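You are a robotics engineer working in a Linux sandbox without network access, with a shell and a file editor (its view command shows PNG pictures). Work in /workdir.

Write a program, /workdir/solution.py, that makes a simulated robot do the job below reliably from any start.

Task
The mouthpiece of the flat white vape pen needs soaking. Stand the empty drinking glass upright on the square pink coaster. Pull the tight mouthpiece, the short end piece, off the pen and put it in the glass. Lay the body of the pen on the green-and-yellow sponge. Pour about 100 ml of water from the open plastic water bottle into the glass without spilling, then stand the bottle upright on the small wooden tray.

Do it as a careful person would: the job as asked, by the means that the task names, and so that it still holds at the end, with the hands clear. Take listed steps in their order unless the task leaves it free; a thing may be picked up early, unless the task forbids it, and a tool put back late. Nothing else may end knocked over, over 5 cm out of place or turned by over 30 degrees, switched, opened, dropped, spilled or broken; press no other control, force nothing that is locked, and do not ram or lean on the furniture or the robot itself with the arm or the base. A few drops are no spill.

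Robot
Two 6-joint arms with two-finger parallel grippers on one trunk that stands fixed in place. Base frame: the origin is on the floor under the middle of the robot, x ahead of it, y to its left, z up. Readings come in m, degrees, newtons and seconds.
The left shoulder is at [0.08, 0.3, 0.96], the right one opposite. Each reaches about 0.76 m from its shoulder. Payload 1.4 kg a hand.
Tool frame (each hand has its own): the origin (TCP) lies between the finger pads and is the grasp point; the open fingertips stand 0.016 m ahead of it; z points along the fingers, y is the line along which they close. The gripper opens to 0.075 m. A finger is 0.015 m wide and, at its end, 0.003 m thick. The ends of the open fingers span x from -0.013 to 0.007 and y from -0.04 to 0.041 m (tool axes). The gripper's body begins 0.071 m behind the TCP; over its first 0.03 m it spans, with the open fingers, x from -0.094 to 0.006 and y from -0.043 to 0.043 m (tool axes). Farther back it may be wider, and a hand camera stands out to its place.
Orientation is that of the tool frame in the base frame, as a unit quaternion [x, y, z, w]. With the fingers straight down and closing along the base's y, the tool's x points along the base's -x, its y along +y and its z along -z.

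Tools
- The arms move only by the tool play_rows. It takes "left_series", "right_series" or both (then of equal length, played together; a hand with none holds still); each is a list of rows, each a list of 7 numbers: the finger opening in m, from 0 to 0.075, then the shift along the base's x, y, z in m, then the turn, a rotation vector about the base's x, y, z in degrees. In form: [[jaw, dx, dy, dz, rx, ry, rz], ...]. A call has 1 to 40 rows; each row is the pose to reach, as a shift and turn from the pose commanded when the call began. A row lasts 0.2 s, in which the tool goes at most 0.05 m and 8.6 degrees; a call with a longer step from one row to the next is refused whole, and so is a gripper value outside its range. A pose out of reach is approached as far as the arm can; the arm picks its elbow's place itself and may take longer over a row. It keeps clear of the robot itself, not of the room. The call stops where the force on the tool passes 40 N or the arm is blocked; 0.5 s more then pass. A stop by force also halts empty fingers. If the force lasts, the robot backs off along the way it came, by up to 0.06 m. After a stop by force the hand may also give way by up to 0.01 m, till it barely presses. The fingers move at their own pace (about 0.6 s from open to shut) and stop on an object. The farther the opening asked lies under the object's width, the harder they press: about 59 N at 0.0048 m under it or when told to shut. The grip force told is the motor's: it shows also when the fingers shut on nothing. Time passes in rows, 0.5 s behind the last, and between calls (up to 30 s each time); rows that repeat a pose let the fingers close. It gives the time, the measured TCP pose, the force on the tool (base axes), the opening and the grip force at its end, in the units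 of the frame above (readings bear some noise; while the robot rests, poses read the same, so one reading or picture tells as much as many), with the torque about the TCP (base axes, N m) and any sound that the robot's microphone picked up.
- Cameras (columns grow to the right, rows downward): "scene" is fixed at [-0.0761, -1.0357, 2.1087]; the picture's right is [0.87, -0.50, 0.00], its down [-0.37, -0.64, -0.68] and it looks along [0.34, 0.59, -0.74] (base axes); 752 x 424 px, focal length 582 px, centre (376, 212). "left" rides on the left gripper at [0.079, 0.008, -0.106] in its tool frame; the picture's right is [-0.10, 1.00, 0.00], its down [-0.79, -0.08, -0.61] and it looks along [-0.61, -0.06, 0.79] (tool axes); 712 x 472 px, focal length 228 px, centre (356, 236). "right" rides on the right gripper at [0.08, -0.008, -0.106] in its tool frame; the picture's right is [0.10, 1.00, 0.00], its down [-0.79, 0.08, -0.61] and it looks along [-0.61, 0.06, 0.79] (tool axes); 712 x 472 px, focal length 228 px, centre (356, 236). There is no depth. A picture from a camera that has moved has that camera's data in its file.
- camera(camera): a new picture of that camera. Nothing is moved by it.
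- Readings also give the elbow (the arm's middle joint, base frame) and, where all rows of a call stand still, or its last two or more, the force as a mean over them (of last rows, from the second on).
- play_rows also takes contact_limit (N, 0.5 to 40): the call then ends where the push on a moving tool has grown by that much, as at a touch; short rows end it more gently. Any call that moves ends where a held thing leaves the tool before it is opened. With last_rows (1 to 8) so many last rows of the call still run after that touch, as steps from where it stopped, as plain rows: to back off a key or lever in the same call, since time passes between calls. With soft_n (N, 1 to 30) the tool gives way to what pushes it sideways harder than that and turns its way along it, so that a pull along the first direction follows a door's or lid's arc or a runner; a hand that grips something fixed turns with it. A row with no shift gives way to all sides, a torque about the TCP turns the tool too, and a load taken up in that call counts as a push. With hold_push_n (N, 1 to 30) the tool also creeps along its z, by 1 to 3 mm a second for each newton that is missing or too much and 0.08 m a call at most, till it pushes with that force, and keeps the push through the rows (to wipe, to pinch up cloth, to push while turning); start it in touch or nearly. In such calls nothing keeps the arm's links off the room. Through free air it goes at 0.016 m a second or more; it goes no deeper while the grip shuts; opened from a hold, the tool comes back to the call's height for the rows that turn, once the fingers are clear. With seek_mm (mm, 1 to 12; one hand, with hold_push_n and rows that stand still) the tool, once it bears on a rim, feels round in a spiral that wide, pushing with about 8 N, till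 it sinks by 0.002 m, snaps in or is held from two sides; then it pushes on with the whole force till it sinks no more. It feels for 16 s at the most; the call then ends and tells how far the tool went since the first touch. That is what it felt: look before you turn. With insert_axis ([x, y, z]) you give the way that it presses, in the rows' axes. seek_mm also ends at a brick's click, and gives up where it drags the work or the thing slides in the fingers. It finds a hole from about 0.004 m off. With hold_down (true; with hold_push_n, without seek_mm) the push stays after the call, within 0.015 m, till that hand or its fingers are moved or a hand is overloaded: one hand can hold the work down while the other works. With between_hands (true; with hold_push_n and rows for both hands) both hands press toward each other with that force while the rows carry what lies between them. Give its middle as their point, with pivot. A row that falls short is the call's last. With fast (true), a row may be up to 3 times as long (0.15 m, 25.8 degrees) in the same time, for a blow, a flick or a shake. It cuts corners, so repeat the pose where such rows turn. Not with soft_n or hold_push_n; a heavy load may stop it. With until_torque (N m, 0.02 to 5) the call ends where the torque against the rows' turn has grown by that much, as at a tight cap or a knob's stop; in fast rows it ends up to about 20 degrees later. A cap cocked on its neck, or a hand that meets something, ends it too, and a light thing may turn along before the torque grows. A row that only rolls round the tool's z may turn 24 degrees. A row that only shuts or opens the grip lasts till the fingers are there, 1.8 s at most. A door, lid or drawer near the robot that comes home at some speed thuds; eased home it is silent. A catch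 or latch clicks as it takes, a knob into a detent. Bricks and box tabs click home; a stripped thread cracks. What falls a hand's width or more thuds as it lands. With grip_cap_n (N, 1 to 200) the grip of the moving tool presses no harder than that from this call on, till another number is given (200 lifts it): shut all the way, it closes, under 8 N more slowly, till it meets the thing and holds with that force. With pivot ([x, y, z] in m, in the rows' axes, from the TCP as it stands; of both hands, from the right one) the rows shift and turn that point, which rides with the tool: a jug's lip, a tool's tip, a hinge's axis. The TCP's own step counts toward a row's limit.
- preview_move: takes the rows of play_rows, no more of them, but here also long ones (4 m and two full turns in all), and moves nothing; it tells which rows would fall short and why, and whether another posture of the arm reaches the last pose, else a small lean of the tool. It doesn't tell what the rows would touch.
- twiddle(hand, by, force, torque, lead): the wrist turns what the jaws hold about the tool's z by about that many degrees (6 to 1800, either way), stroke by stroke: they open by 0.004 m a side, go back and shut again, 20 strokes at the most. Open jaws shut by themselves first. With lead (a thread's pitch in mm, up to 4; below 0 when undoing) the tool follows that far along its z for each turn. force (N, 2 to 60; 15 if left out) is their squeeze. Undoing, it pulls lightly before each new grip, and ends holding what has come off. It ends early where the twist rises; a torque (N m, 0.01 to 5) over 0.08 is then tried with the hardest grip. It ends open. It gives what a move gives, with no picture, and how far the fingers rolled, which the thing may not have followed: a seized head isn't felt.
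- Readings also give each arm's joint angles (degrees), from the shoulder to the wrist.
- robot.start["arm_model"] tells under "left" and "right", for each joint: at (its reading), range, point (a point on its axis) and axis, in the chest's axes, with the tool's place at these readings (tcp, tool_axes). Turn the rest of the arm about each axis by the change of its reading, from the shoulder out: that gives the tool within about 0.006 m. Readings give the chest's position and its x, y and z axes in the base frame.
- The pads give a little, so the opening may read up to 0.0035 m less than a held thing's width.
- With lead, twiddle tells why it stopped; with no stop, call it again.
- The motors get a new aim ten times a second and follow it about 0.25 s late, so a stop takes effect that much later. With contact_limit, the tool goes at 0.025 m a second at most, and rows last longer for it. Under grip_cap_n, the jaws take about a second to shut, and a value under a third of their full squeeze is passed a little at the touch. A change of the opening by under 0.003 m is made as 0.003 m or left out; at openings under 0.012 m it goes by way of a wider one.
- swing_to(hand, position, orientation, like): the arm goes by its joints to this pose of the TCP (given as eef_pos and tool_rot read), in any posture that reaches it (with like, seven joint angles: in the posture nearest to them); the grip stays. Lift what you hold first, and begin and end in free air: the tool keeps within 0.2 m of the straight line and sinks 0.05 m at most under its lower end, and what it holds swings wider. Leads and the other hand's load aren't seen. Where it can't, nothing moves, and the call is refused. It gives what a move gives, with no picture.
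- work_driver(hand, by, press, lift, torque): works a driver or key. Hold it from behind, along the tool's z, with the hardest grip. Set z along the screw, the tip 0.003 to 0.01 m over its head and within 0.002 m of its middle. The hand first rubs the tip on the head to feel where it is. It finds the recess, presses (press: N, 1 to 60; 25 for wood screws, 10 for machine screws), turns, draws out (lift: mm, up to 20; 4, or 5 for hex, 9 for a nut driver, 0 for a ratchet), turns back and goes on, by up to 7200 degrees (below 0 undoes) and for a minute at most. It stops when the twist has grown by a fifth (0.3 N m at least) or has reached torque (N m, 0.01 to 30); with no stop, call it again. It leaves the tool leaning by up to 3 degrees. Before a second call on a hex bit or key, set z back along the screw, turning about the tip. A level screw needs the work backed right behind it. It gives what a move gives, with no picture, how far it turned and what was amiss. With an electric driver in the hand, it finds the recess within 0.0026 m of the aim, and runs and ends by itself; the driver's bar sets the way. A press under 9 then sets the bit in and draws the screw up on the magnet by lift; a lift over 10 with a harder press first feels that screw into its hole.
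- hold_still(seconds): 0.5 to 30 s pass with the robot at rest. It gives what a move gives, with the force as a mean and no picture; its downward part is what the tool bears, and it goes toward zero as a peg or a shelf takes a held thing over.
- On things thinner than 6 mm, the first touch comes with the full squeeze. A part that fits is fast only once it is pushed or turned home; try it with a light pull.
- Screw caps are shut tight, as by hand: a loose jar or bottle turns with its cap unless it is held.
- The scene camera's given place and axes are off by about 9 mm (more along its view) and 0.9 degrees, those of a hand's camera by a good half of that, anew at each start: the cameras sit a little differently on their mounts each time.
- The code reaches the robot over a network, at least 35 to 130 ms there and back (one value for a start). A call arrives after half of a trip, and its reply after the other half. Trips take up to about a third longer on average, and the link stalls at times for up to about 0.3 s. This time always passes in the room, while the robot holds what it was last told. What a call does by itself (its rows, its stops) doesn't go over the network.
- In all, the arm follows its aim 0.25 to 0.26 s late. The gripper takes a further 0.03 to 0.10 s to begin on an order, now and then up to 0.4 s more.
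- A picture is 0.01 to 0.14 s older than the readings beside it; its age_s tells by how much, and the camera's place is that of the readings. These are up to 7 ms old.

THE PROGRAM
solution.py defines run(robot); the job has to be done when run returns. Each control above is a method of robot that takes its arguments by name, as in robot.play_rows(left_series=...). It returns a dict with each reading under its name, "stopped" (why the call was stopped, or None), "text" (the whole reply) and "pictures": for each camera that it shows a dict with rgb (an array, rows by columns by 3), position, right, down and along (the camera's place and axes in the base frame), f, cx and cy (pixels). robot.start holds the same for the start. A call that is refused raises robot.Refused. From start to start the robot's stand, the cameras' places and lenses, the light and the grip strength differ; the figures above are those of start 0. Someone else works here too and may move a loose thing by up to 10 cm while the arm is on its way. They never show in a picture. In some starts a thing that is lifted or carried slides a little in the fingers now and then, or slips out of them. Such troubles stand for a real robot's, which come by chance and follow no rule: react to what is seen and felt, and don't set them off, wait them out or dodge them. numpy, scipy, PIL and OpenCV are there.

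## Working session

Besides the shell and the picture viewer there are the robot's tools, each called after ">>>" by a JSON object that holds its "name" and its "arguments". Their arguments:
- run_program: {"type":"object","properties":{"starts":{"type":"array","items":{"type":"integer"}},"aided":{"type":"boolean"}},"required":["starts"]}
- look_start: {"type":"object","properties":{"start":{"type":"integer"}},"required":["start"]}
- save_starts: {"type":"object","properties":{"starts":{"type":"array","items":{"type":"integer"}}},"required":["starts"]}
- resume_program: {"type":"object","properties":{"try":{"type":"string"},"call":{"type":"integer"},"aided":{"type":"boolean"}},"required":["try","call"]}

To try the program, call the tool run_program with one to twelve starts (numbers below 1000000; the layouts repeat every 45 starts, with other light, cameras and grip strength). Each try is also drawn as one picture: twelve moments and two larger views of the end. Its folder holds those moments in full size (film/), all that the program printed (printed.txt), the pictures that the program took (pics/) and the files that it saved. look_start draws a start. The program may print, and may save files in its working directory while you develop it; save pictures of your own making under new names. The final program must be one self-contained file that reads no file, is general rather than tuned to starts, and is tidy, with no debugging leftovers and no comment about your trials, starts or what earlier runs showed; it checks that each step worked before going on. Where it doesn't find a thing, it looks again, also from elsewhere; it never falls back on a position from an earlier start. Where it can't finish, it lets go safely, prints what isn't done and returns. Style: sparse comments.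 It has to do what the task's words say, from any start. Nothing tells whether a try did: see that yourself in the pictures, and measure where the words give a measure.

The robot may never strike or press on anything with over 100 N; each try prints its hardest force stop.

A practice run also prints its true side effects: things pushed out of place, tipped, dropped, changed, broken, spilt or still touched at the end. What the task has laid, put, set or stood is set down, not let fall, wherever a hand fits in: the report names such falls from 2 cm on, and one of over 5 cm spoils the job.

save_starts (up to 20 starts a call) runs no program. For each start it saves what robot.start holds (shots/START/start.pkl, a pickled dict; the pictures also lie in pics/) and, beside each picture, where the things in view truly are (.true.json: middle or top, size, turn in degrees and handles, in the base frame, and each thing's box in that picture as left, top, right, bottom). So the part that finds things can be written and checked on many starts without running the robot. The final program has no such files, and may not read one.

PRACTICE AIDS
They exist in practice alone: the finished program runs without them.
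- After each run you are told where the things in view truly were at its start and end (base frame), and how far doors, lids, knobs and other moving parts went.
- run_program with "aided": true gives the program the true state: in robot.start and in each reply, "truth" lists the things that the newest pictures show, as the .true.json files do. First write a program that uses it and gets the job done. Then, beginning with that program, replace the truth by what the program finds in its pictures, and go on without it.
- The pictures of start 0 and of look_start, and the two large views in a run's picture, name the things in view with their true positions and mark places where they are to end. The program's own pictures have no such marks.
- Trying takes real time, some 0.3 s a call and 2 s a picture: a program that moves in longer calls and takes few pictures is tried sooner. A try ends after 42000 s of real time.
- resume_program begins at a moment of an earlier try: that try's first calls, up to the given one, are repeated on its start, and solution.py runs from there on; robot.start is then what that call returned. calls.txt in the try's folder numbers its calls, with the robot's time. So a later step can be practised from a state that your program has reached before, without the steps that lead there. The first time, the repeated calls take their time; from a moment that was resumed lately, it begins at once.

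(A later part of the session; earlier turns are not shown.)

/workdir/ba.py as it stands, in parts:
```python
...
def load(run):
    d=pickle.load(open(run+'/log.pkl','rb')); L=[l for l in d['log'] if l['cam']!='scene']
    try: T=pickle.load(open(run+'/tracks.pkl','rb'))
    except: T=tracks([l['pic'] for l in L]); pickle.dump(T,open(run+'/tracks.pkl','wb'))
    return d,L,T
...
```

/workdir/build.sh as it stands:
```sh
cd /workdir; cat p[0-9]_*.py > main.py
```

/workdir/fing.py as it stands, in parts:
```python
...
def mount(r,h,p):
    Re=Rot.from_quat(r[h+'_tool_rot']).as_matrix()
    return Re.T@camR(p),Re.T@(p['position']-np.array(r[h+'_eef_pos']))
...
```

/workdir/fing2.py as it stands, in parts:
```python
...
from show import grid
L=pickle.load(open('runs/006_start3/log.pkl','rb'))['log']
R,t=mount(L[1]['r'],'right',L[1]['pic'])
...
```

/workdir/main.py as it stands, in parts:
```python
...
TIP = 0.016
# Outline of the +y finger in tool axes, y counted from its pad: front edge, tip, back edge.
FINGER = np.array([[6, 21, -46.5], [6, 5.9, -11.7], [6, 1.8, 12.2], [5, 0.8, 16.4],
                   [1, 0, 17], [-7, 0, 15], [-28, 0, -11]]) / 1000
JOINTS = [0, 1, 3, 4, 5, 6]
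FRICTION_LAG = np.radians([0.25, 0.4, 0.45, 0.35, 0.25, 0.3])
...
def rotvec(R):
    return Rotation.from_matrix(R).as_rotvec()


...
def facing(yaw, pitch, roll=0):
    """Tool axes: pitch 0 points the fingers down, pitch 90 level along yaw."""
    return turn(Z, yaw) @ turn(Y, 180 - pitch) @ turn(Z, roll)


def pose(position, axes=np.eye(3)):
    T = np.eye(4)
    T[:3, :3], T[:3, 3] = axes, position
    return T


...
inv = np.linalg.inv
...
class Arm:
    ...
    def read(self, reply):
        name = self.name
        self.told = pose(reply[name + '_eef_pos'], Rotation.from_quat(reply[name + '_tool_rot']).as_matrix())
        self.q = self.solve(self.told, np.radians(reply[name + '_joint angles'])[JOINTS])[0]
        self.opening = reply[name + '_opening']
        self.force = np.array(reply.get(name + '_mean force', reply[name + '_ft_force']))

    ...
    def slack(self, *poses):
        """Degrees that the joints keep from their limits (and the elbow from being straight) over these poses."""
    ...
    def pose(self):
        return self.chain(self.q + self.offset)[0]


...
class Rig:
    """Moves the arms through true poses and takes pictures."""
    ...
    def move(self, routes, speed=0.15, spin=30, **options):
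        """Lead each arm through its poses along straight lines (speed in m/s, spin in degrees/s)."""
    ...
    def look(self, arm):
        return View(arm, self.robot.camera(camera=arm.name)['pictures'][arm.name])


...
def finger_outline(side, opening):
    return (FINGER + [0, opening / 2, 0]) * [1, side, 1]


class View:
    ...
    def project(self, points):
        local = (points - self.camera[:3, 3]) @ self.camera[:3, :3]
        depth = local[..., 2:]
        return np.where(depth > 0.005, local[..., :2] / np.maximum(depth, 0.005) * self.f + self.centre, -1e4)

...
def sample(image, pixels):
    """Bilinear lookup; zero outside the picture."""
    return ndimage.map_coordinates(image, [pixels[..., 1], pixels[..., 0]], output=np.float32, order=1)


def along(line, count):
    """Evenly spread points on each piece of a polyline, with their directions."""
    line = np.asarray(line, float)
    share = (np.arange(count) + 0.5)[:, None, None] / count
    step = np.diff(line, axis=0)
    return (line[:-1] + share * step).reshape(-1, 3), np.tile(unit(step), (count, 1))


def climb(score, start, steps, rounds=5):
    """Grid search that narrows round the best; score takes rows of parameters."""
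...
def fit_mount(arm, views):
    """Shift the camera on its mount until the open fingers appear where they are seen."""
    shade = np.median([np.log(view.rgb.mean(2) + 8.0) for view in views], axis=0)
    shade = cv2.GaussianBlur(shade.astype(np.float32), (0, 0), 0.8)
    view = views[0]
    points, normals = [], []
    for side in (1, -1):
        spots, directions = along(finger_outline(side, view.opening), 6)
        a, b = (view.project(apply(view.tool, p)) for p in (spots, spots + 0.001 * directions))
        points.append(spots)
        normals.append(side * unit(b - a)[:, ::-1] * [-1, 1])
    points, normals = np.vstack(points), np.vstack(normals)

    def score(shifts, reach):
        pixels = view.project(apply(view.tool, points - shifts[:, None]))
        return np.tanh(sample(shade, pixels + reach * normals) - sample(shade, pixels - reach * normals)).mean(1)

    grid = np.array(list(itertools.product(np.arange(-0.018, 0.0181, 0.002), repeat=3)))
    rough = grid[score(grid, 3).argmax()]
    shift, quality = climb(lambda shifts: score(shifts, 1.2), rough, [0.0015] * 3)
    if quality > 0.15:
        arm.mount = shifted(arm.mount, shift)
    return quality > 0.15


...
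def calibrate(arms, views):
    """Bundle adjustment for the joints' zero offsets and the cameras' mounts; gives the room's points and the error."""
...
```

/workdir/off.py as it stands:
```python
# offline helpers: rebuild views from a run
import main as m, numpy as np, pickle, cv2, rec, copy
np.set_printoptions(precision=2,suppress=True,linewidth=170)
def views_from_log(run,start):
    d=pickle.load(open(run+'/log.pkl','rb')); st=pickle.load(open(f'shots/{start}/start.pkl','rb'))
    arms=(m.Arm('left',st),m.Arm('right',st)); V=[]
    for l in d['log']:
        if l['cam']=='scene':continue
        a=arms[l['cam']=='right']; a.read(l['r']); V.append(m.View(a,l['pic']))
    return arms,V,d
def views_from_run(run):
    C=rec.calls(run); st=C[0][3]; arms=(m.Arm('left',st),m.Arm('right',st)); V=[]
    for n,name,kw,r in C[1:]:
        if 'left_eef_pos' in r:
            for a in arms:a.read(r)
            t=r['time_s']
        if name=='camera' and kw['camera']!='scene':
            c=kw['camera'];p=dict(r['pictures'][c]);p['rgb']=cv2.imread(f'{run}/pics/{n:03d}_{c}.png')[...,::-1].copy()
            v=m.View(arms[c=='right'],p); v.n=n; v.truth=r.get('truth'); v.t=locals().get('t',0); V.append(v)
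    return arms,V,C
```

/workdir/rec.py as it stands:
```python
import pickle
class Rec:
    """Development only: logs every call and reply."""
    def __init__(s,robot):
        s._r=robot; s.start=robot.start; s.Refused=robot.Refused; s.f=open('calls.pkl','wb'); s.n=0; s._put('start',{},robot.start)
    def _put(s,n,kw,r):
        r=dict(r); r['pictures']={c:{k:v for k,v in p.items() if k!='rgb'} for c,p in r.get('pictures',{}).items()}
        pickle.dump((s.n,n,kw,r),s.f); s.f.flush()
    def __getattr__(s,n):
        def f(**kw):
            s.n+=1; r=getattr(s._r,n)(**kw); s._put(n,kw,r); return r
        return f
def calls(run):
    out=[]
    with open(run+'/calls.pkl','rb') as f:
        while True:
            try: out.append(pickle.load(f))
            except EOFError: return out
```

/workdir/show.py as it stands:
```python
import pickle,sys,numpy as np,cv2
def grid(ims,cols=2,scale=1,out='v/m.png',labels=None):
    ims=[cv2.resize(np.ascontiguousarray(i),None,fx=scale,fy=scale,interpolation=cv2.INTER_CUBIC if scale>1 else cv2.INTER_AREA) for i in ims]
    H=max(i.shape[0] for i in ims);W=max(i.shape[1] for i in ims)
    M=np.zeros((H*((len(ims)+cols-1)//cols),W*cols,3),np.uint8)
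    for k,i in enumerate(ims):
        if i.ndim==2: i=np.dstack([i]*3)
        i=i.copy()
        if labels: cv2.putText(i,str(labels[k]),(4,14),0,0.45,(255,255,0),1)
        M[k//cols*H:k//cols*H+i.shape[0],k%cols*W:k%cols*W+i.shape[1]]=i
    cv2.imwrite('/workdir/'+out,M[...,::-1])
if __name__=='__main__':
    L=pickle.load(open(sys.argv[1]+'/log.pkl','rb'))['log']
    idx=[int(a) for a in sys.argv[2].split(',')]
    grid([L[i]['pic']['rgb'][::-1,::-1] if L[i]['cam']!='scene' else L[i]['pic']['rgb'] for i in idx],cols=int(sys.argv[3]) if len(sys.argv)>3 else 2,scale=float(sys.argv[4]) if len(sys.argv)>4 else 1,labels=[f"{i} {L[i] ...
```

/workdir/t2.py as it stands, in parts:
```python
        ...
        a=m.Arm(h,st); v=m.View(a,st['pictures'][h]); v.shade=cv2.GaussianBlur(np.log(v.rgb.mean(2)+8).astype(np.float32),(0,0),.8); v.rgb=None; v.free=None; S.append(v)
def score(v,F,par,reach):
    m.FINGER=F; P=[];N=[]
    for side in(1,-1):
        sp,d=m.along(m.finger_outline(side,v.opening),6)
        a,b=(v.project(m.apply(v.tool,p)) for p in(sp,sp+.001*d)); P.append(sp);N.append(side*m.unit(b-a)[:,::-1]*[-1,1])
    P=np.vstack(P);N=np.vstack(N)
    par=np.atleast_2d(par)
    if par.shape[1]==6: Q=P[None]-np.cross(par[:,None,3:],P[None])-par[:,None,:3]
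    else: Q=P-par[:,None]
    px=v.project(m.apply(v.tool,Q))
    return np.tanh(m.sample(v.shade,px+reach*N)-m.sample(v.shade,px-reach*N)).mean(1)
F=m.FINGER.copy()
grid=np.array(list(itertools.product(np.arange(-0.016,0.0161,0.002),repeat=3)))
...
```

```bash
cd /workdir; cat > t3.py <<'E'
from off import *
src=open('t2.py').read(); exec(src[src.index('def score'):src.index('F=m.FINGER')]); import itertools
F=np.array([[6.0, 20.6, -46.5], [6.0, 6.3, -11.7], [6.0, 2.0, 12.2], [5.0, 0.8, 15.6], [3, 0.0, 16.4], [-7.0, 0.0, 16.2], [-28.7, 0.0, -11.0]])/1000
grid=np.array(list(itertools.product(np.arange(-0.016,0.0161,0.002),repeat=3)))
arms,V,d=views_from_log('runs/006_start3',3)
for v in V: v.shade=cv2.GaussianBlur(np.log(v.rgb.mean(2)+8).astype(np.float32),(0,0),.8)
for a in arms:
    W=[v for v in V if v.arm is a and v.opening>0.01]
    print([round(v.opening,4) for v in W])
    G={}
    for v in W: G.setdefault(round(v.opening,2),[]).append(v)
    for dy in(0,.0003,.0006,.0009,.0012):
        F2=F+[0,dy,0]
        f=lambda p,reach=1.2:np.mean([np.mean([score(v,F2,p,reach) for v in g],0) for g in G.values()],0)
        r=grid[f(grid,3).argmax()] if dy==0 else sh; sh,q=m.climb(f,r,[.0015]*3); print(a.name,dy,sh*1000,q)
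E
python3 t3.py
```

```text
[0.0751, 0.0751, 0.05, 0.0252, 0.0119, 0.0751, 0.0751, 0.0751, 0.0751, 0.0751, 0.0751, 0.0751, 0.0751, 0.0751, 0.0751, 0.0751, 0.0751]
left 0 [  7.     4.12 -10.94] 0.2853385
left 0.0003 [  7.66   4.12 -11.88] 0.25601462
left 0.0006 [  8.5    4.22 -13.09] 0.22363079
left 0.0009 [ 10.28   4.78 -15.81] 0.1925309
left 0.0012 [ 12.06   5.53 -18.63] 0.1690905
[0.0751, 0.0751, 0.05, 0.0252, 0.0119, 0.0119, 0.0748, 0.0116, 0.0116, 0.0748, 0.0122, 0.0122, 0.0122, 0.0751, 0.0751, 0.0751, 0.0751, 0.0751, 0.0751, 0.0751]
right 0 [ 1.44 -4.94 -8.09] 0.5131401
right 0.0003 [ 2.28 -5.12 -9.5 ] 0.5240229
right 0.0006 [  3.13  -5.22 -10.81] 0.52675325
right 0.0009 [  3.69  -5.31 -11.75] 0.5209983
right 0.0012 [  4.63  -5.5  -13.34] 0.50754225
```

```bash
cd /workdir; python3 - <<'E'
import re
s=open('p1_core.py').read()
a=s.index('# Outline of the +y finger'); b=s.index('JOINTS =')
s=s[:a]+'''# Outline of the +y finger in tool axes, y counted from its pad: front edge, tip, back edge.
FINGER = np.array([[6, 21.1, -46.5], [6, 6.8, -11.7], [6, 2.5, 12.2], [5, 1.3, 15.6],
                   [3, 0.5, 16.4], [-7, 0.5, 16.2], [-28.7, 0.5, -11]]) / 1000
'''+s[b:]
s=re.sub(r'FRICTION_LAG.*\n','',s)
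open('p1_core.py','w').write(s)
s=open('p3_calib.py').read()
a=s.index('    shade = np.median'); b=s.index('    view = views[0]')
s=s[:a]+"    shades = [cv2.GaussianBlur(np.log(view.rgb.mean(2, np.float32) + 8), (0, 0), 0.8) for view in views]\n"+s[b:]
s=s.replace("along(finger_outline(side, view.opening), 6)","along(finger_outline(side, view.opening)[:6], 6)")
s=s.replace("""        return np.tanh(sample(shade, pixels + reach * normals) - sample(shade, pixels - reach * normals)).mean(1)
""","""        steps = [sample(shade, pixels + reach * normals) - sample(shade, pixels - reach * normals) for shade in shades]
        return np.tanh(np.maximum(steps, 0)).mean((0, 2))
""").replace("np.arange(-0.018, 0.0181, 0.002)","np.arange(-0.022, 0.0221, 0.002)")
open('p3_calib.py','w').write(s)
E
cat > p6_job.py <<'E'


# ---------------------------------------------------------------- the job

# Poses for the survey, left hand then right: x, y, z, yaw, pitch, roll.
SURVEY = [((0.36, 0.30, 1.02, 0, 15, 0), (0.36, -0.30, 1.02, 0, 15, 0)),
          ((0.48, 0.42, 1.02, 15, 30, 35), (0.42, 0.02, 1.03, 25, 28, 30)),
          ((0.32, 0.38, 1.06, -15, 25, -30), (0.50, -0.10, 1.03, 10, 35, -20)),
          ((0.55, 0.30, 1.08, -20, 55, 0), (0.55, -0.30, 1.08, 20, 55, 0)),
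          ((0.50, 0.10, 1.03, -10, 35, 20), (0.32, -0.38, 1.06, 15, 25, 30)),
          ((0.42, -0.02, 1.03, -25, 28, -30), (0.48, -0.42, 1.02, -15, 30, -35)),
          ((0.28, 0.16, 1.02, -20, 8, 20), (0.28, -0.16, 1.02, 20, 8, -20)),
          ((0.42, 0.28, 1.02, -35, 22, 0), (0.42, -0.28, 1.02, 35, 22, 0))]
E
sh build.sh
cat > solution.py <<'E'
import sys; sys.path.insert(0,'/workdir')
from main import *
from rec import Rec
def run(robot):
    g=Rig(Rec(robot))
    for a in g.arms: g.look(a)
    for pair in SURVEY:
        T={a:pose(p[:3],facing(*p[3:])) for a,p in zip(g.arms,pair)}
        s=g.move(T)
        if s or min(a.slack(T[a]) for a in T)<3: print(pair,s,[a.slack(T[a]) for a in T])
        for a in g.arms: g.look(a)
E
```

```text
(no output)
```

>>> {"name": "run_program", "arguments": {"starts": [0,1,11,6,7,37], "aided": true}}

```text
start 0: the program ran to its end; ended at 19 s after 26 calls; force stops 0; side effects: none; picture: runs/009_start0/film.png
truly, at the start (base frame, m): drinking glass middle [0.53, -0.27, 0.796], turned -90.0 degrees; coaster middle [0.66, -0.15, 0.752], turned -90.0 degrees; vape pen middle [0.509, 0.232, 0.756], turned 68.0 degrees; vape mouthpiece middle [0.559, 0.212, 0.756], turned 68.0 degrees; sponge middle [0.5, -0.14, 0.766]; water bottle middle [0.67, -0.31, 0.856], turned -90.0 degrees; wooden tray middle [0.53, -0.4, 0.756], turned 0.0 degrees; end of the coiled cable middle [0.446, 0.318, 0.756], turned -79.0 degrees; headphone cable middle [0.443, 0.25, 0.655]; studio headphones middle [0.532, 0.045, 0.792], turned -66.0 degrees; computer mouse middle [0.554, 0.513, 0.763], turned -89.0 degrees; chequered mouse pad middle [0.584, 0.472, 0.751], turned -91.0 degrees; menu mouse button middle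 [0.587, 0.5, 0.764], slid to -0.0 (shut 0.0, open 0.001); main mouse button middle [0.587, 0.527, 0.763], slid to -0.0 (shut 0.0, open 0.001); A5 piano key middle [0.706, 0.281, 0.792], turned to -0.0 degrees (shut 0.0, open 3.0); G5 piano key middle [0.707, 0.307, 0.792], turned to -0.0 degrees (shut 0.0, open 3.0)
truly, at the end (base frame, m): drinking glass middle [0.53, -0.27, 0.796], turned -90.0 degrees; coaster middle [0.66, -0.15, 0.752], turned -90.0 degrees; vape pen middle [0.509, 0.232, 0.756], turned 68.0 degrees; vape mouthpiece middle [0.559, 0.212, 0.756], turned 68.0 degrees; sponge middle [0.5, -0.14, 0.766]; water bottle middle [0.67, -0.31, 0.856], turned -90.0 degrees; wooden tray middle [0.53, -0.4, 0.756], turned 0.0 degrees; end of the coiled cable middle [0.446, 0.318, 0.756], turned -79.0 degrees; studio headphones middle [0.532, 0.045, 0.792], turned -66.0 degrees; headphone cable middle [0.443, 0.25, 0.655]; computer mouse middle [0.554, 0.513, 0.763], turned -89.0 degrees; chequered mouse pad middle [0.584, 0.472, 0.751], turned -91.0 degrees; A5 piano key middle [0.706, 0.281, 0.792], turned to -0.0 degrees (shut 0.0, open 3.0); B5 piano key middle [0.705, 0.256, 0.792], turned to -0.0 degrees (shut 0.0, open 3.0); G5 piano key middle [0.707, 0.307, 0.792], turned to -0.0 degrees (shut 0.0, open 3.0); F5 piano key middle [0.707, 0.332, 0.792], turned to -0.0 degrees (shut 0.0, open 3.0)
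truly, parts that move: menu mouse button slides from 0 (shut) to 1 (open) mm: -0 at the start, -0 to -0 on the way, -0 at the end; main mouse button slides from 0 (shut) to 1 (open) mm: -0 at the start, -0 to -0 on the way, -0 at the end; A5 piano key turns from 0 (shut) to 3 (open) degrees: -0 at the start, -0 to -0 on the way, -0 at the end; G5 piano key turns from 0 (shut) to 3 (open) degrees: -0 at the start, -0 to -0 on the way, -0 at the end; B4 piano key turns from 0 (shut) to 3 (open) degrees: -0 at the start, -0 to -0 on the way, -0 at the end; C5 piano key turns from 0 (shut) to 3 (open) degrees: -0 at the start, -0 to -0 on the way, -0 at the end; A4 piano key turns from 0 (shut) to 3 (open) degrees: -0 at the start, -0 to -0 on the way, -0 at the end; right arrow key slides from 0 (shut) to 1 (open) mm: -0 at the start, -0 to -0 on the way, -0 at the end

start 1: the program ran to its end; ended at 20 s after 26 calls; force stops 0; side effects: none; picture: runs/009_start1/film.png
truly, at the start (base frame, m): drinking glass middle [0.53, -0.22, 0.796], turned -90.0 degrees; coaster middle [0.66, -0.1, 0.752], turned -90.0 degrees; vape pen middle [0.509, 0.282, 0.756], turned 68.0 degrees; vape mouthpiece middle [0.559, 0.262, 0.756], turned 68.0 degrees; sponge middle [0.5, -0.09, 0.766]; water bottle middle [0.67, -0.26, 0.856], turned -90.0 degrees; wooden tray middle [0.53, -0.35, 0.756], turned 0.0 degrees; end of the coiled cable middle [0.446, 0.368, 0.756], turned -79.0 degrees; headphone cable middle [0.443, 0.3, 0.655]; studio headphones middle [0.532, 0.095, 0.792], turned -66.0 degrees; chequered mouse pad middle [0.584, 0.522, 0.751], turned -91.0 degrees; computer mouse middle [0.554, 0.563, 0.763], turned -89.0 degrees; B5 piano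 key middle [0.705, 0.306, 0.792], turned to -0.0 degrees (shut 0.0, open 3.0); A5 piano key middle [0.706, 0.331, 0.792], turned to -0.0 degrees (shut 0.0, open 3.0); G5 piano key middle [0.707, 0.357, 0.792], turned to -0.0 degrees (shut 0.0, open 3.0); C6 piano key middle [0.714, 0.285, 0.792], turned to -0.0 degrees (shut 0.0, open 3.0)
truly, at the end (base frame, m): drinking glass middle [0.53, -0.22, 0.796], turned -90.0 degrees; coaster middle [0.66, -0.1, 0.752], turned -90.0 degrees; vape pen middle [0.509, 0.282, 0.756], turned 68.0 degrees; vape mouthpiece middle [0.559, 0.262, 0.756], turned 68.0 degrees; sponge middle [0.5, -0.09, 0.766]; water bottle middle [0.67, -0.26, 0.856], turned -90.0 degrees; wooden tray middle [0.53, -0.35, 0.756], turned 0.0 degrees; end of the coiled cable middle [0.446, 0.368, 0.756], turned -79.0 degrees; studio headphones middle [0.532, 0.095, 0.792], turned -66.0 degrees; B5 piano key middle [0.705, 0.306, 0.792], turned to -0.0 degrees (shut 0.0, open 3.0); headphone cable middle [0.443, 0.3, 0.655]; A5 piano key middle [0.706, 0.331, 0.792], turned to -0.0 degrees (shut 0.0, open 3.0); C6 piano key middle [0.714, 0.285, 0.792], turned to -0.0 degrees (shut 0.0, open 3.0); G5 piano key middle [0.707, 0.357, 0.792], turned to -0.0 degrees (shut 0.0, open 3.0); F5 piano key middle [0.707, 0.382, 0.792], turned to -0.0 degrees (shut 0.0, open 3.0); E5 piano key middle [0.709, 0.401, 0.792], turned to -0.0 degrees (shut 0.0, open 3.0)
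truly, parts that move: B5 piano key turns from 0 (shut) to 3 (open) degrees: -0 at the start, -0 to -0 on the way, -0 at the end; A5 piano key turns from 0 (shut) to 3 (open) degrees: -0 at the start, -0 to -0 on the way, -0 at the end; G5 piano key turns from 0 (shut) to 3 (open) degrees: -0 at the start, -0 to -0 on the way, -0 at the end; C6 piano key turns from 0 (shut) to 3 (open) degrees: -0 at the start, -0 to -0 on the way, -0 at the end; menu mouse button slides from 0 (shut) to 1 (open) mm: -0 at the start, -0 to -0 on the way, -0 at the end; main mouse button slides from 0 (shut) to 1 (open) mm: -0 at the start, -0 to -0 on the way, -0 at the end; E5 piano key turns from 0 (shut) to 3 (open) degrees: -0 at the start, -0 to -0 on the way, -0 at the end; F5 piano key turns from 0 (shut) to 3 (open) degrees: -0 at the start, -0 to -0 on the way, -0 at the end

start 11: the program ran to its end; ended at 19 s after 26 calls; force stops 0; side effects: none; picture: runs/009_start11/film.png
truly, at the start (base frame, m): drinking glass middle [0.43, -0.27, 0.796], turned -90.0 degrees; coaster middle [0.56, -0.15, 0.752], turned -90.0 degrees; vape pen middle [0.409, 0.232, 0.756], turned 68.0 degrees; vape mouthpiece middle [0.459, 0.212, 0.756], turned 68.0 degrees; sponge middle [0.4, -0.14, 0.766]; water bottle middle [0.57, -0.31, 0.856], turned -90.0 degrees; wooden tray middle [0.43, -0.4, 0.756], turned 0.0 degrees; end of the coiled cable middle [0.346, 0.318, 0.756], turned -79.0 degrees; G5 piano key middle [0.607, 0.307, 0.792], turned to -0.0 degrees (shut 0.0, open 3.0); A5 piano key middle [0.606, 0.281, 0.792], turned to -0.0 degrees (shut 0.0, open 3.0); F5 piano key middle [0.607, 0.332, 0.792], turned to -0.0 degrees (shut 0.0, open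 3.0); B5 piano key middle [0.605, 0.256, 0.792], turned to -0.0 degrees (shut 0.0, open 3.0); chequered mouse pad middle [0.484, 0.472, 0.751], turned -91.0 degrees; E5 piano key middle [0.609, 0.351, 0.792], turned to -0.0 degrees (shut 0.0, open 3.0); D5 piano key middle [0.61, 0.376, 0.792], turned to -0.0 degrees (shut 0.0, open 3.0); C6 piano key middle [0.614, 0.235, 0.792], turned to -0.0 degrees (shut 0.0, open 3.0)
truly, at the end (base frame, m): drinking glass middle [0.43, -0.27, 0.796], turned -90.0 degrees; coaster middle [0.56, -0.15, 0.752], turned -90.0 degrees; vape pen middle [0.409, 0.232, 0.756], turned 68.0 degrees; vape mouthpiece middle [0.459, 0.212, 0.756], turned 68.0 degrees; sponge middle [0.4, -0.14, 0.766]; water bottle middle [0.57, -0.31, 0.856], turned -90.0 degrees; wooden tray middle [0.43, -0.4, 0.756], turned 0.0 degrees; end of the coiled cable middle [0.346, 0.318, 0.756], turned -79.0 degrees; A5 piano key middle [0.606, 0.281, 0.792], turned to -0.0 degrees (shut 0.0, open 3.0); B5 piano key middle [0.605, 0.256, 0.792], turned to -0.0 degrees (shut 0.0, open 3.0); G5 piano key middle [0.607, 0.307, 0.792], turned to -0.0 degrees (shut 0.0, open 3.0); F5 piano key middle [0.607, 0.332, 0.792], turned to -0.0 degrees (shut 0.0, open 3.0); C6 piano key middle [0.614, 0.235, 0.792], turned to -0.0 degrees (shut 0.0, open 3.0); E5 piano key middle [0.609, 0.351, 0.792], turned to -0.0 degrees (shut 0.0, open 3.0); studio headphones middle [0.432, 0.045, 0.792], turned -66.0 degrees; D5 piano key middle [0.61, 0.376, 0.792], turned to -0.0 degrees (shut 0.0, open 3.0)
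truly, parts that move: G5 piano key turns from 0 (shut) to 3 (open) degrees: -0 at the start, -0 to -0 on the way, -0 at the end; A5 piano key turns from 0 (shut) to 3 (open) degrees: -0 at the start, -0 to -0 on the way, -0 at the end; F5 piano key turns from 0 (shut) to 3 (open) degrees: -0 at the start, -0 to -0 on the way, -0 at the end; B5 piano key turns from 0 (shut) to 3 (open) degrees: -0 at the start, -0 to -0 on the way, -0 at the end; E5 piano key turns from 0 (shut) to 3 (open) degrees: -0 at the start, -0 to -0 on the way, -0 at the end; D5 piano key turns from 0 (shut) to 3 (open) degrees: -0 at the start, -0 to -0 on the way, -0 at the end; C6 piano key turns from 0 (shut) to 3 (open) degrees: -0 at the start, -0 to -0 on the way, -0 at the end; B4 piano key turns from 0 (shut) to 3 (open) degrees: -0 at the start, -0 to -0 on the way, -0 at the end

start 6: the program ran to its end; ended at 21 s after 26 calls; force stops 0; side effects: none; picture: runs/009_start6/film.png
truly, at the start (base frame, m): drinking glass middle [0.48, -0.17, 0.796], turned -90.0 degrees; coaster middle [0.61, -0.05, 0.752], turned -90.0 degrees; vape pen middle [0.459, 0.332, 0.756], turned 68.0 degrees; vape mouthpiece middle [0.509, 0.312, 0.756], turned 68.0 degrees; sponge middle [0.45, -0.04, 0.766]; water bottle middle [0.62, -0.21, 0.856], turned -90.0 degrees; wooden tray middle [0.48, -0.3, 0.756], turned 0.0 degrees; end of the coiled cable middle [0.396, 0.418, 0.756], turned -79.0 degrees; studio headphones middle [0.482, 0.145, 0.792], turned -66.0 degrees; headphone cable middle [0.393, 0.35, 0.655]; B5 piano key middle [0.655, 0.356, 0.792], turned to -0.0 degrees (shut 0.0, open 3.0); C6 piano key middle [0.664, 0.335, 0.792], turned to -0.0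 degrees (shut 0.0, open 3.0); A5 piano key middle [0.656, 0.381, 0.792], turned to -0.0 degrees (shut 0.0, open 3.0); G5 piano key middle [0.657, 0.407, 0.792], turned to -0.0 degrees (shut 0.0, open 3.0); F5 piano key middle [0.657, 0.432, 0.792], turned to -0.0 degrees (shut 0.0, open 3.0); coiled headphone cable middle [0.684, 0.325, 0.758]
truly, at the end (base frame, m): drinking glass middle [0.48, -0.17, 0.796], turned -90.0 degrees; coaster middle [0.61, -0.05, 0.752], turned -90.0 degrees; vape pen middle [0.459, 0.332, 0.756], turned 68.0 degrees; vape mouthpiece middle [0.509, 0.312, 0.756], turned 68.0 degrees; sponge middle [0.45, -0.04, 0.766]; water bottle middle [0.62, -0.21, 0.856], turned -90.0 degrees; wooden tray middle [0.48, -0.3, 0.756], turned 0.0 degrees; studio headphones middle [0.482, 0.145, 0.792], turned -66.0 degrees; end of the coiled cable middle [0.396, 0.418, 0.756], turned -79.0 degrees; B5 piano key middle [0.655, 0.356, 0.792], turned to -0.0 degrees (shut 0.0, open 3.0); C6 piano key middle [0.664, 0.335, 0.792], turned to -0.0 degrees (shut 0.0, open 3.0); A5 piano key middle [0.656, 0.381, 0.792], turned to -0.0 degrees (shut 0.0, open 3.0); G5 piano key middle [0.657, 0.407, 0.792], turned to -0.0 degrees (shut 0.0, open 3.0); F5 piano key middle [0.657, 0.432, 0.792], turned to -0.0 degrees (shut 0.0, open 3.0); A sharp 5 piano key middle [0.692, 0.366, 0.798], turned to -0.0 degrees (shut 0.0, open 3.0); headphone cable middle [0.393, 0.35, 0.655]
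truly, parts that move: B5 piano key turns from 0 (shut) to 3 (open) degrees: -0 at the start, -0 to -0 on the way, -0 at the end; C6 piano key turns from 0 (shut) to 3 (open) degrees: -0 at the start, -0 to -0 on the way, -0 at the end; A5 piano key turns from 0 (shut) to 3 (open) degrees: -0 at the start, -0 to -0 on the way, -0 at the end; G5 piano key turns from 0 (shut) to 3 (open) degrees: -0 at the start, -0 to -0 on the way, -0 at the end; F5 piano key turns from 0 (shut) to 3 (open) degrees: -0 at the start, -0 to -0 on the way, -0 at the end; E5 piano key turns from 0 (shut) to 3 (open) degrees: -0 at the start, -0 to -0 on the way, -0 at the end; D5 piano key turns from 0 (shut) to 3 (open) degrees: -0 at the start, -0 to -0 on the way, -0 at the end; menu mouse button slides from 0 (shut) to 1 (open) mm: -0 at the start, -0 to -0 on the way, -0 at the end

start 7: the program ran to its end; ended at 20 s after 26 calls; force stops 0; side effects: none; picture: runs/009_start7/film.png
truly, at the start (base frame, m): drinking glass middle [0.48, -0.22, 0.796], turned -90.0 degrees; coaster middle [0.61, -0.1, 0.752], turned -90.0 degrees; vape pen middle [0.459, 0.282, 0.756], turned 68.0 degrees; vape mouthpiece middle [0.509, 0.262, 0.756], turned 68.0 degrees; sponge middle [0.45, -0.09, 0.766]; water bottle middle [0.62, -0.26, 0.856], turned -90.0 degrees; wooden tray middle [0.48, -0.35, 0.756], turned 0.0 degrees; end of the coiled cable middle [0.396, 0.368, 0.756], turned -79.0 degrees; studio headphones middle [0.482, 0.095, 0.792], turned -66.0 degrees; headphone cable middle [0.393, 0.3, 0.655]; B5 piano key middle [0.655, 0.306, 0.792], turned to -0.0 degrees (shut 0.0, open 3.0); A5 piano key middle [0.656, 0.331, 0.792], turned to -0.0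 degrees (shut 0.0, open 3.0); G5 piano key middle [0.657, 0.357, 0.792], turned to -0.0 degrees (shut 0.0, open 3.0); C6 piano key middle [0.664, 0.285, 0.792], turned to -0.0 degrees (shut 0.0, open 3.0); F5 piano key middle [0.657, 0.382, 0.792], turned to -0.0 degrees (shut 0.0, open 3.0); chequered mouse pad middle [0.534, 0.522, 0.751], turned -91.0 degrees
truly, at the end (base frame, m): drinking glass middle [0.48, -0.22, 0.796], turned -90.0 degrees; coaster middle [0.61, -0.1, 0.752], turned -90.0 degrees; vape pen middle [0.459, 0.282, 0.756], turned 68.0 degrees; vape mouthpiece middle [0.509, 0.262, 0.756], turned 68.0 degrees; sponge middle [0.45, -0.09, 0.766]; water bottle middle [0.62, -0.26, 0.856], turned -90.0 degrees; wooden tray middle [0.48, -0.35, 0.756], turned 0.0 degrees; end of the coiled cable middle [0.396, 0.368, 0.756], turned -79.0 degrees; studio headphones middle [0.482, 0.095, 0.792], turned -66.0 degrees; B5 piano key middle [0.655, 0.306, 0.792], turned to -0.0 degrees (shut 0.0, open 3.0); A5 piano key middle [0.656, 0.331, 0.792], turned to -0.0 degrees (shut 0.0, open 3.0); C6 piano key middle [0.664, 0.285, 0.792], turned to -0.0 degrees (shut 0.0, open 3.0); G5 piano key middle [0.657, 0.357, 0.792], turned to -0.0 degrees (shut 0.0, open 3.0); F5 piano key middle [0.657, 0.382, 0.792], turned to -0.0 degrees (shut 0.0, open 3.0); E5 piano key middle [0.659, 0.401, 0.792], turned to -0.0 degrees (shut 0.0, open 3.0); A sharp 5 piano key middle [0.692, 0.316, 0.798], turned to -0.0 degrees (shut 0.0, open 3.0)
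truly, parts that move: B5 piano key turns from 0 (shut) to 3 (open) degrees: -0 at the start, -0 to -0 on the way, -0 at the end; A5 piano key turns from 0 (shut) to 3 (open) degrees: -0 at the start, -0 to -0 on the way, -0 at the end; G5 piano key turns from 0 (shut) to 3 (open) degrees: -0 at the start, -0 to -0 on the way, -0 at the end; C6 piano key turns from 0 (shut) to 3 (open) degrees: -0 at the start, -0 to -0 on the way, -0 at the end; F5 piano key turns from 0 (shut) to 3 (open) degrees: -0 at the start, -0 to -0 on the way, -0 at the end; D5 piano key turns from 0 (shut) to 3 (open) degrees: -0 at the start, -0 to -0 on the way, -0 at the end; E5 piano key turns from 0 (shut) to 3 (open) degrees: -0 at the start, -0 to -0 on the way, -0 at the end; C5 piano key turns from 0 (shut) to 3 (open) degrees: -0 at the start, -0 to -0 on the way, -0 at the end

start 37: the program ran to its end; ended at 21 s after 26 calls; force stops 0; side effects: none; picture: runs/009_start37/film.png
truly, at the start (base frame, m): drinking glass middle [0.43, -0.27, 0.796], turned -90.0 degrees; coaster middle [0.56, -0.15, 0.752], turned -90.0 degrees; vape pen middle [0.409, 0.232, 0.756], turned 68.0 degrees; vape mouthpiece middle [0.459, 0.212, 0.756], turned 68.0 degrees; sponge middle [0.4, -0.14, 0.766]; water bottle middle [0.57, -0.31, 0.856], turned -90.0 degrees; wooden tray middle [0.43, -0.4, 0.756], turned 0.0 degrees; end of the coiled cable middle [0.346, 0.318, 0.756], turned -79.0 degrees; A5 piano key middle [0.606, 0.281, 0.792], turned to -0.0 degrees (shut 0.0, open 3.0); G5 piano key middle [0.607, 0.307, 0.792], turned to -0.0 degrees (shut 0.0, open 3.0); B5 piano key middle [0.605, 0.256, 0.792], turned to -0.0 degrees (shut 0.0, open 3.0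); F5 piano key middle [0.607, 0.332, 0.792], turned to -0.0 degrees (shut 0.0, open 3.0); chequered mouse pad middle [0.484, 0.472, 0.751], turned -91.0 degrees; E5 piano key middle [0.609, 0.351, 0.792], turned to -0.0 degrees (shut 0.0, open 3.0); C6 piano key middle [0.614, 0.235, 0.792], turned to -0.0 degrees (shut 0.0, open 3.0); headphone cable middle [0.343, 0.25, 0.655]
truly, at the end (base frame, m): drinking glass middle [0.43, -0.27, 0.796], turned -90.0 degrees; coaster middle [0.56, -0.15, 0.752], turned -90.0 degrees; vape pen middle [0.409, 0.232, 0.756], turned 68.0 degrees; vape mouthpiece middle [0.459, 0.212, 0.756], turned 68.0 degrees; sponge middle [0.4, -0.14, 0.766]; water bottle middle [0.57, -0.31, 0.856], turned -90.0 degrees; wooden tray middle [0.43, -0.4, 0.756], turned 0.0 degrees; end of the coiled cable middle [0.346, 0.318, 0.756], turned -79.0 degrees; A5 piano key middle [0.606, 0.281, 0.792], turned to -0.0 degrees (shut 0.0, open 3.0); B5 piano key middle [0.605, 0.256, 0.792], turned to -0.0 degrees (shut 0.0, open 3.0); G5 piano key middle [0.607, 0.307, 0.792], turned to -0.0 degrees (shut 0.0, open 3.0); F5 piano key middle [0.607, 0.332, 0.792], turned to -0.0 degrees (shut 0.0, open 3.0); C6 piano key middle [0.614, 0.235, 0.792], turned to -0.0 degrees (shut 0.0, open 3.0); E5 piano key middle [0.609, 0.351, 0.792], turned to -0.0 degrees (shut 0.0, open 3.0); studio headphones middle [0.432, 0.045, 0.792], turned -66.0 degrees; D5 piano key middle [0.61, 0.376, 0.792], turned to -0.0 degrees (shut 0.0, open 3.0)
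truly, parts that move: A5 piano key turns from 0 (shut) to 3 (open) degrees: -0 at the start, -0 to -0 on the way, -0 at the end; G5 piano key turns from 0 (shut) to 3 (open) degrees: -0 at the start, -0 to -0 on the way, -0 at the end; B5 piano key turns from 0 (shut) to 3 (open) degrees: -0 at the start, -0 to -0 on the way, -0 at the end; F5 piano key turns from 0 (shut) to 3 (open) degrees: -0 at the start, -0 to -0 on the way, -0 at the end; E5 piano key turns from 0 (shut) to 3 (open) degrees: -0 at the start, -0 to -0 on the way, -0 at the end; C6 piano key turns from 0 (shut) to 3 (open) degrees: -0 at the start, -0 to -0 on the way, -0 at the end; B4 piano key turns from 0 (shut) to 3 (open) degrees: -0 at the start, -0 to -0 on the way, -0 at the end; C5 piano key turns from 0 (shut) to 3 (open) degrees: -0 at the start, -0 to -0 on the way, -0 at the end
```

```bash
cd /workdir; cat >> off.py <<'E'
def truth0(start):
    T={}
    for c in ['scene','left','right']:
        import json
        for t in json.load(open(f'/workdir/shots/{start%45}/pics/000_{c}.true.json'))['things']: T.setdefault(t['name'],t)
    return T
E
cat > t4.py <<'E'
from off import *; import time,sys
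from show import grid
def ortho(v,z,x0=.3,x1=.85,y0=-.55,y1=.6,res=.002):
    gx,gy=np.meshgrid(np.arange(x1,x0,-res),np.arange(y1,y0,-res),indexing='ij')
    px=v.project(np.dstack([gx,gy,np.full_like(gx,z)])).astype(np.float32)
    return cv2.remap(v.rgb,px,None,cv2.INTER_LINEAR),cv2.remap(v.free,px,None,cv2.INTER_NEAREST)
if __name__=='__main__':
  ims=[]
  for s in(0,1,11,6,7,37):
    run=f'runs/009_start{s}'; arms,V,C=views_from_run(run); t=time.time(); M0=[a.mount for a in arms]
    P,e=m.calibrate(arms,V)
    k=(np.abs(P[:,2]-0.75)<0.02)&(P[:,0]<0.95); h,b=np.histogram(P[k,2],np.arange(.73,.77,.001)); z=b[np.convolve(h,[1,1,1],'same').argmax()]+.0005
    c=np.array([0,0,z]);A=np.c_[P[:,0]-.55,P[:,1],np.ones(len(P))]
    for tol in(.004,.003,.002,.002):
        k=np.abs(A@c-P[:,2])<tol; c=np.linalg.lstsq(A[k],P[k,2],rcond=None)[0]
    print(run,len(P),round(e,2),round(time.time()-t,1),'table',round(z,4),k.sum(),np.degrees(c[:2]),round(c[2],4))
    for a,M in zip(arms,M0):
        print('   ',np.degrees(a.offset),np.degrees(m.rotvec(a.mount[:3,:3]@M[:3,:3].T)),1000*(a.mount@m.inv(M))[:3,3])
    pickle.dump((arms,V,P),open(run+'/cal.pkl','wb'))
    O=[ortho(v,c[2]+.002) for v in V]; I=np.ma.masked_array([o[0] for o in O],[np.dstack([o[1]==0]*3) for o in O]); im=np.ma.median(I,0).filled(0).astype(np.uint8)
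    T=truth0(s)
    for n,(a,b) in(('coaster',(.05,.05)),('wooden tray',(.06,.04))):
        x,y,_=T[n]['centre']; cv2.rectangle(im,(round((.6-y-b)/.002),round((.85-x-a)/.002)),(round((.6-y+b)/.002),round((.85-x+a)/.002)),(0,0,255))
    ims.append(im)
  grid(ims,cols=2,scale=1.4)
E
python3 t4.py
```

```text
[ WARN:0@0.548] global loadsave.cpp:275 findDecoder imread_('runs/009_start0/pics/010_left.png'): can't open/read file: check file path/integrity
Traceback (most recent call last):
  File "/workdir/t4.py", line 10, in <module>
    run=f'runs/009_start{s}'; arms,V,C=views_from_run(run); t=time.time(); M0=[a.mount for a in arms]
                                       ~~~~~~~~~~~~~~^^^^^
  File "/workdir/off.py", line 18, in views_from_run
    c=kw['camera'];p=dict(r['pictures'][c]);p['rgb']=cv2.imread(f'{run}/pics/{n:03d}_{c}.png')[...,::-1].copy()
                                                     ~~~~~~~~~~~~~~~~~~~~~~~~~~~~~~~~~~~~~~~~~^^^^^^^^^^
TypeError: 'NoneType' object is not subscriptable
```

View /workdir/v/m.png

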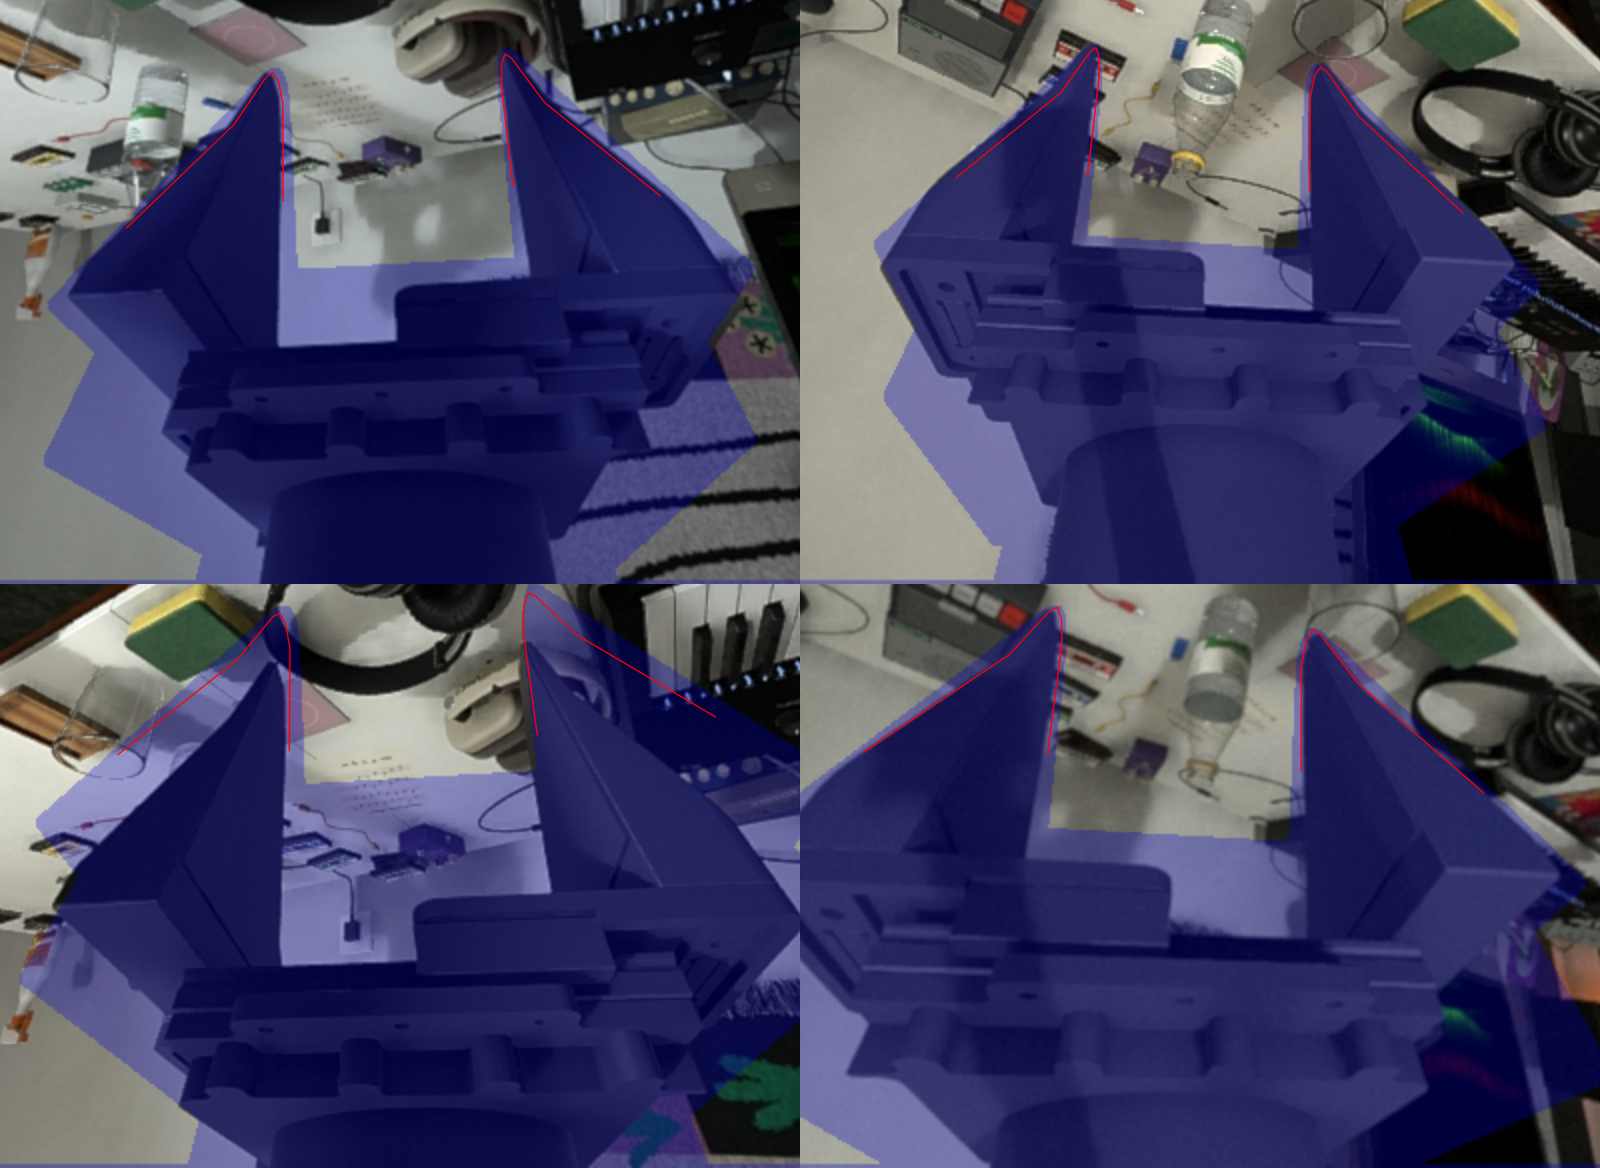

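```bash
cd /workdir; for s in 0 1 37; do ls runs/009_start$s/pics | grep png | tr '\n' ' '; echo; done; ls runs/005_start3/pics | grep -c png; df -h /workdir | tail -1
```

```text
000_left.png 000_right.png 000_scene.png 001_left.png 002_right.png 004_left.png 005_right.png 007_left.png 008_right.png 011_left.png 012_right.png 014_left.png 015_right.png 017_left.png 018_right.png 021_left.png 022_right.png 024_left.png 026_right.png 028_left.png 029_right.png 
000_left.png 000_right.png 000_scene.png 001_left.png 002_right.png 004_left.png 005_right.png 008_left.png 009_right.png 011_left.png 012_right.png 014_left.png 015_right.png 018_left.png 019_right.png 021_left.png 022_right.png 025_left.png 026_right.png 028_left.png 029_right.png 
000_left.png 000_right.png 000_scene.png 001_left.png 002_right.png 004_left.png 005_right.png 008_left.png 009_right.png 011_left.png 012_right.png 015_left.png 016_right.png 018_left.png 019_right.png 022_left.png 023_right.png 025_left.png 026_right.png 029_left.png 030_right.png 
52
/dev/vda        252G  2.0G   80G   3% /
```

```bash
cd /workdir; python3 - <<'E'
s=open('off.py').read()
s=s.replace("    for n,name,kw,r in C[1:]:\n","    import glob; files=iter(f for f in sorted(glob.glob(run+'/pics/*.png'),key=lambda f:int(f.split('/')[-1].split('_')[0])) if '/000_' not in f and 'scene' not in f)\n    for n,name,kw,r in C[1:]:\n")
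s=s.replace("cv2.imread(f'{run}/pics/{n:03d}_{c}.png')","cv2.imread(next(files))")
open('off.py','w').write(s)
E
python3 t4.py
```

```text
runs/009_start0 263 0.27 4.1 table 0.7485 53 [-0.23 -0.19] 0.7497
    [-2.26  0.48 -0.15  2.47 -3.22  1.86] [ 0.1   0.57 -0.14] [ 4.84 -3.34  1.3 ]
    [ 1.53  0.58 -0.89 -0.04  1.92  2.31] [-0.12 -0.24  0.25] [ 0.33 -4.97  4.95]
runs/009_start1 145 0.26 3.6 table 0.7415 29 [-0.84 -0.25] 0.7437
    [ 0.18  1.88 -1.81 -2.57  0.85 -4.42] [-0.02  0.09  0.08] [0.47 2.29 1.08]
    [-0.19  0.7   0.15 -3.72 -0.05 -0.67] [ 0.06 -0.02 -0.01] [ 0.11 -4.29 -2.94]
runs/009_start11 161 0.26 3.8 table 0.7515 42 [-0.61 -0.15] 0.7512
    [-0.99  0.79 -0.39  3.13 -0.74  1.49] [-0.34 -0.18 -0.01] [  6.16  -2.78 -14.59]
    [ 0.83  0.6  -0.51  1.97  0.78  2.08] [-0.22 -0.04  0.02] [-4.58 -1.6  -3.07]
runs/009_start6 146 0.27 4.7 table 0.7505 24 [-0.3  -0.02] 0.7531
    [-0.83  0.63 -0.78  3.65  0.31  1.69] [-0.19 -0.23 -0.07] [-4.76  0.29  5.04]
    [ 0.72 -0.31  0.83  0.39 -0.71 -1.  ] [ 0.51 -0.21 -0.02] [-1.3  -3.67  4.6 ]
runs/009_start7 178 0.23 4.1 table 0.7465 33 [-0.51 -0.14] 0.748
    [ 2.62  0.66 -0.58 -3.9   2.45 -2.89] [-0.25 -0.13  0.19] [ 5.14  4.48 -2.  ]
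    [-2.22  1.03 -0.77  1.17 -1.31 -1.12] [-0.27 -0.42 -0.05] [-4.59  4.67  6.72]
runs/009_start37 159 0.25 4.1 table 0.7515 38 [-0.38 -0.07] 0.7514
    [-1.78  0.37  0.44  5.16  1.7  -2.12] [-0.22 -0.09  0.11] [-4.94 -2.51  1.75]
    [ 2.74  0.38 -0.86 -0.37  1.04  1.62] [ 0.08 -0.54  0.06] [ 0.47 -7.68 -0.18]
```

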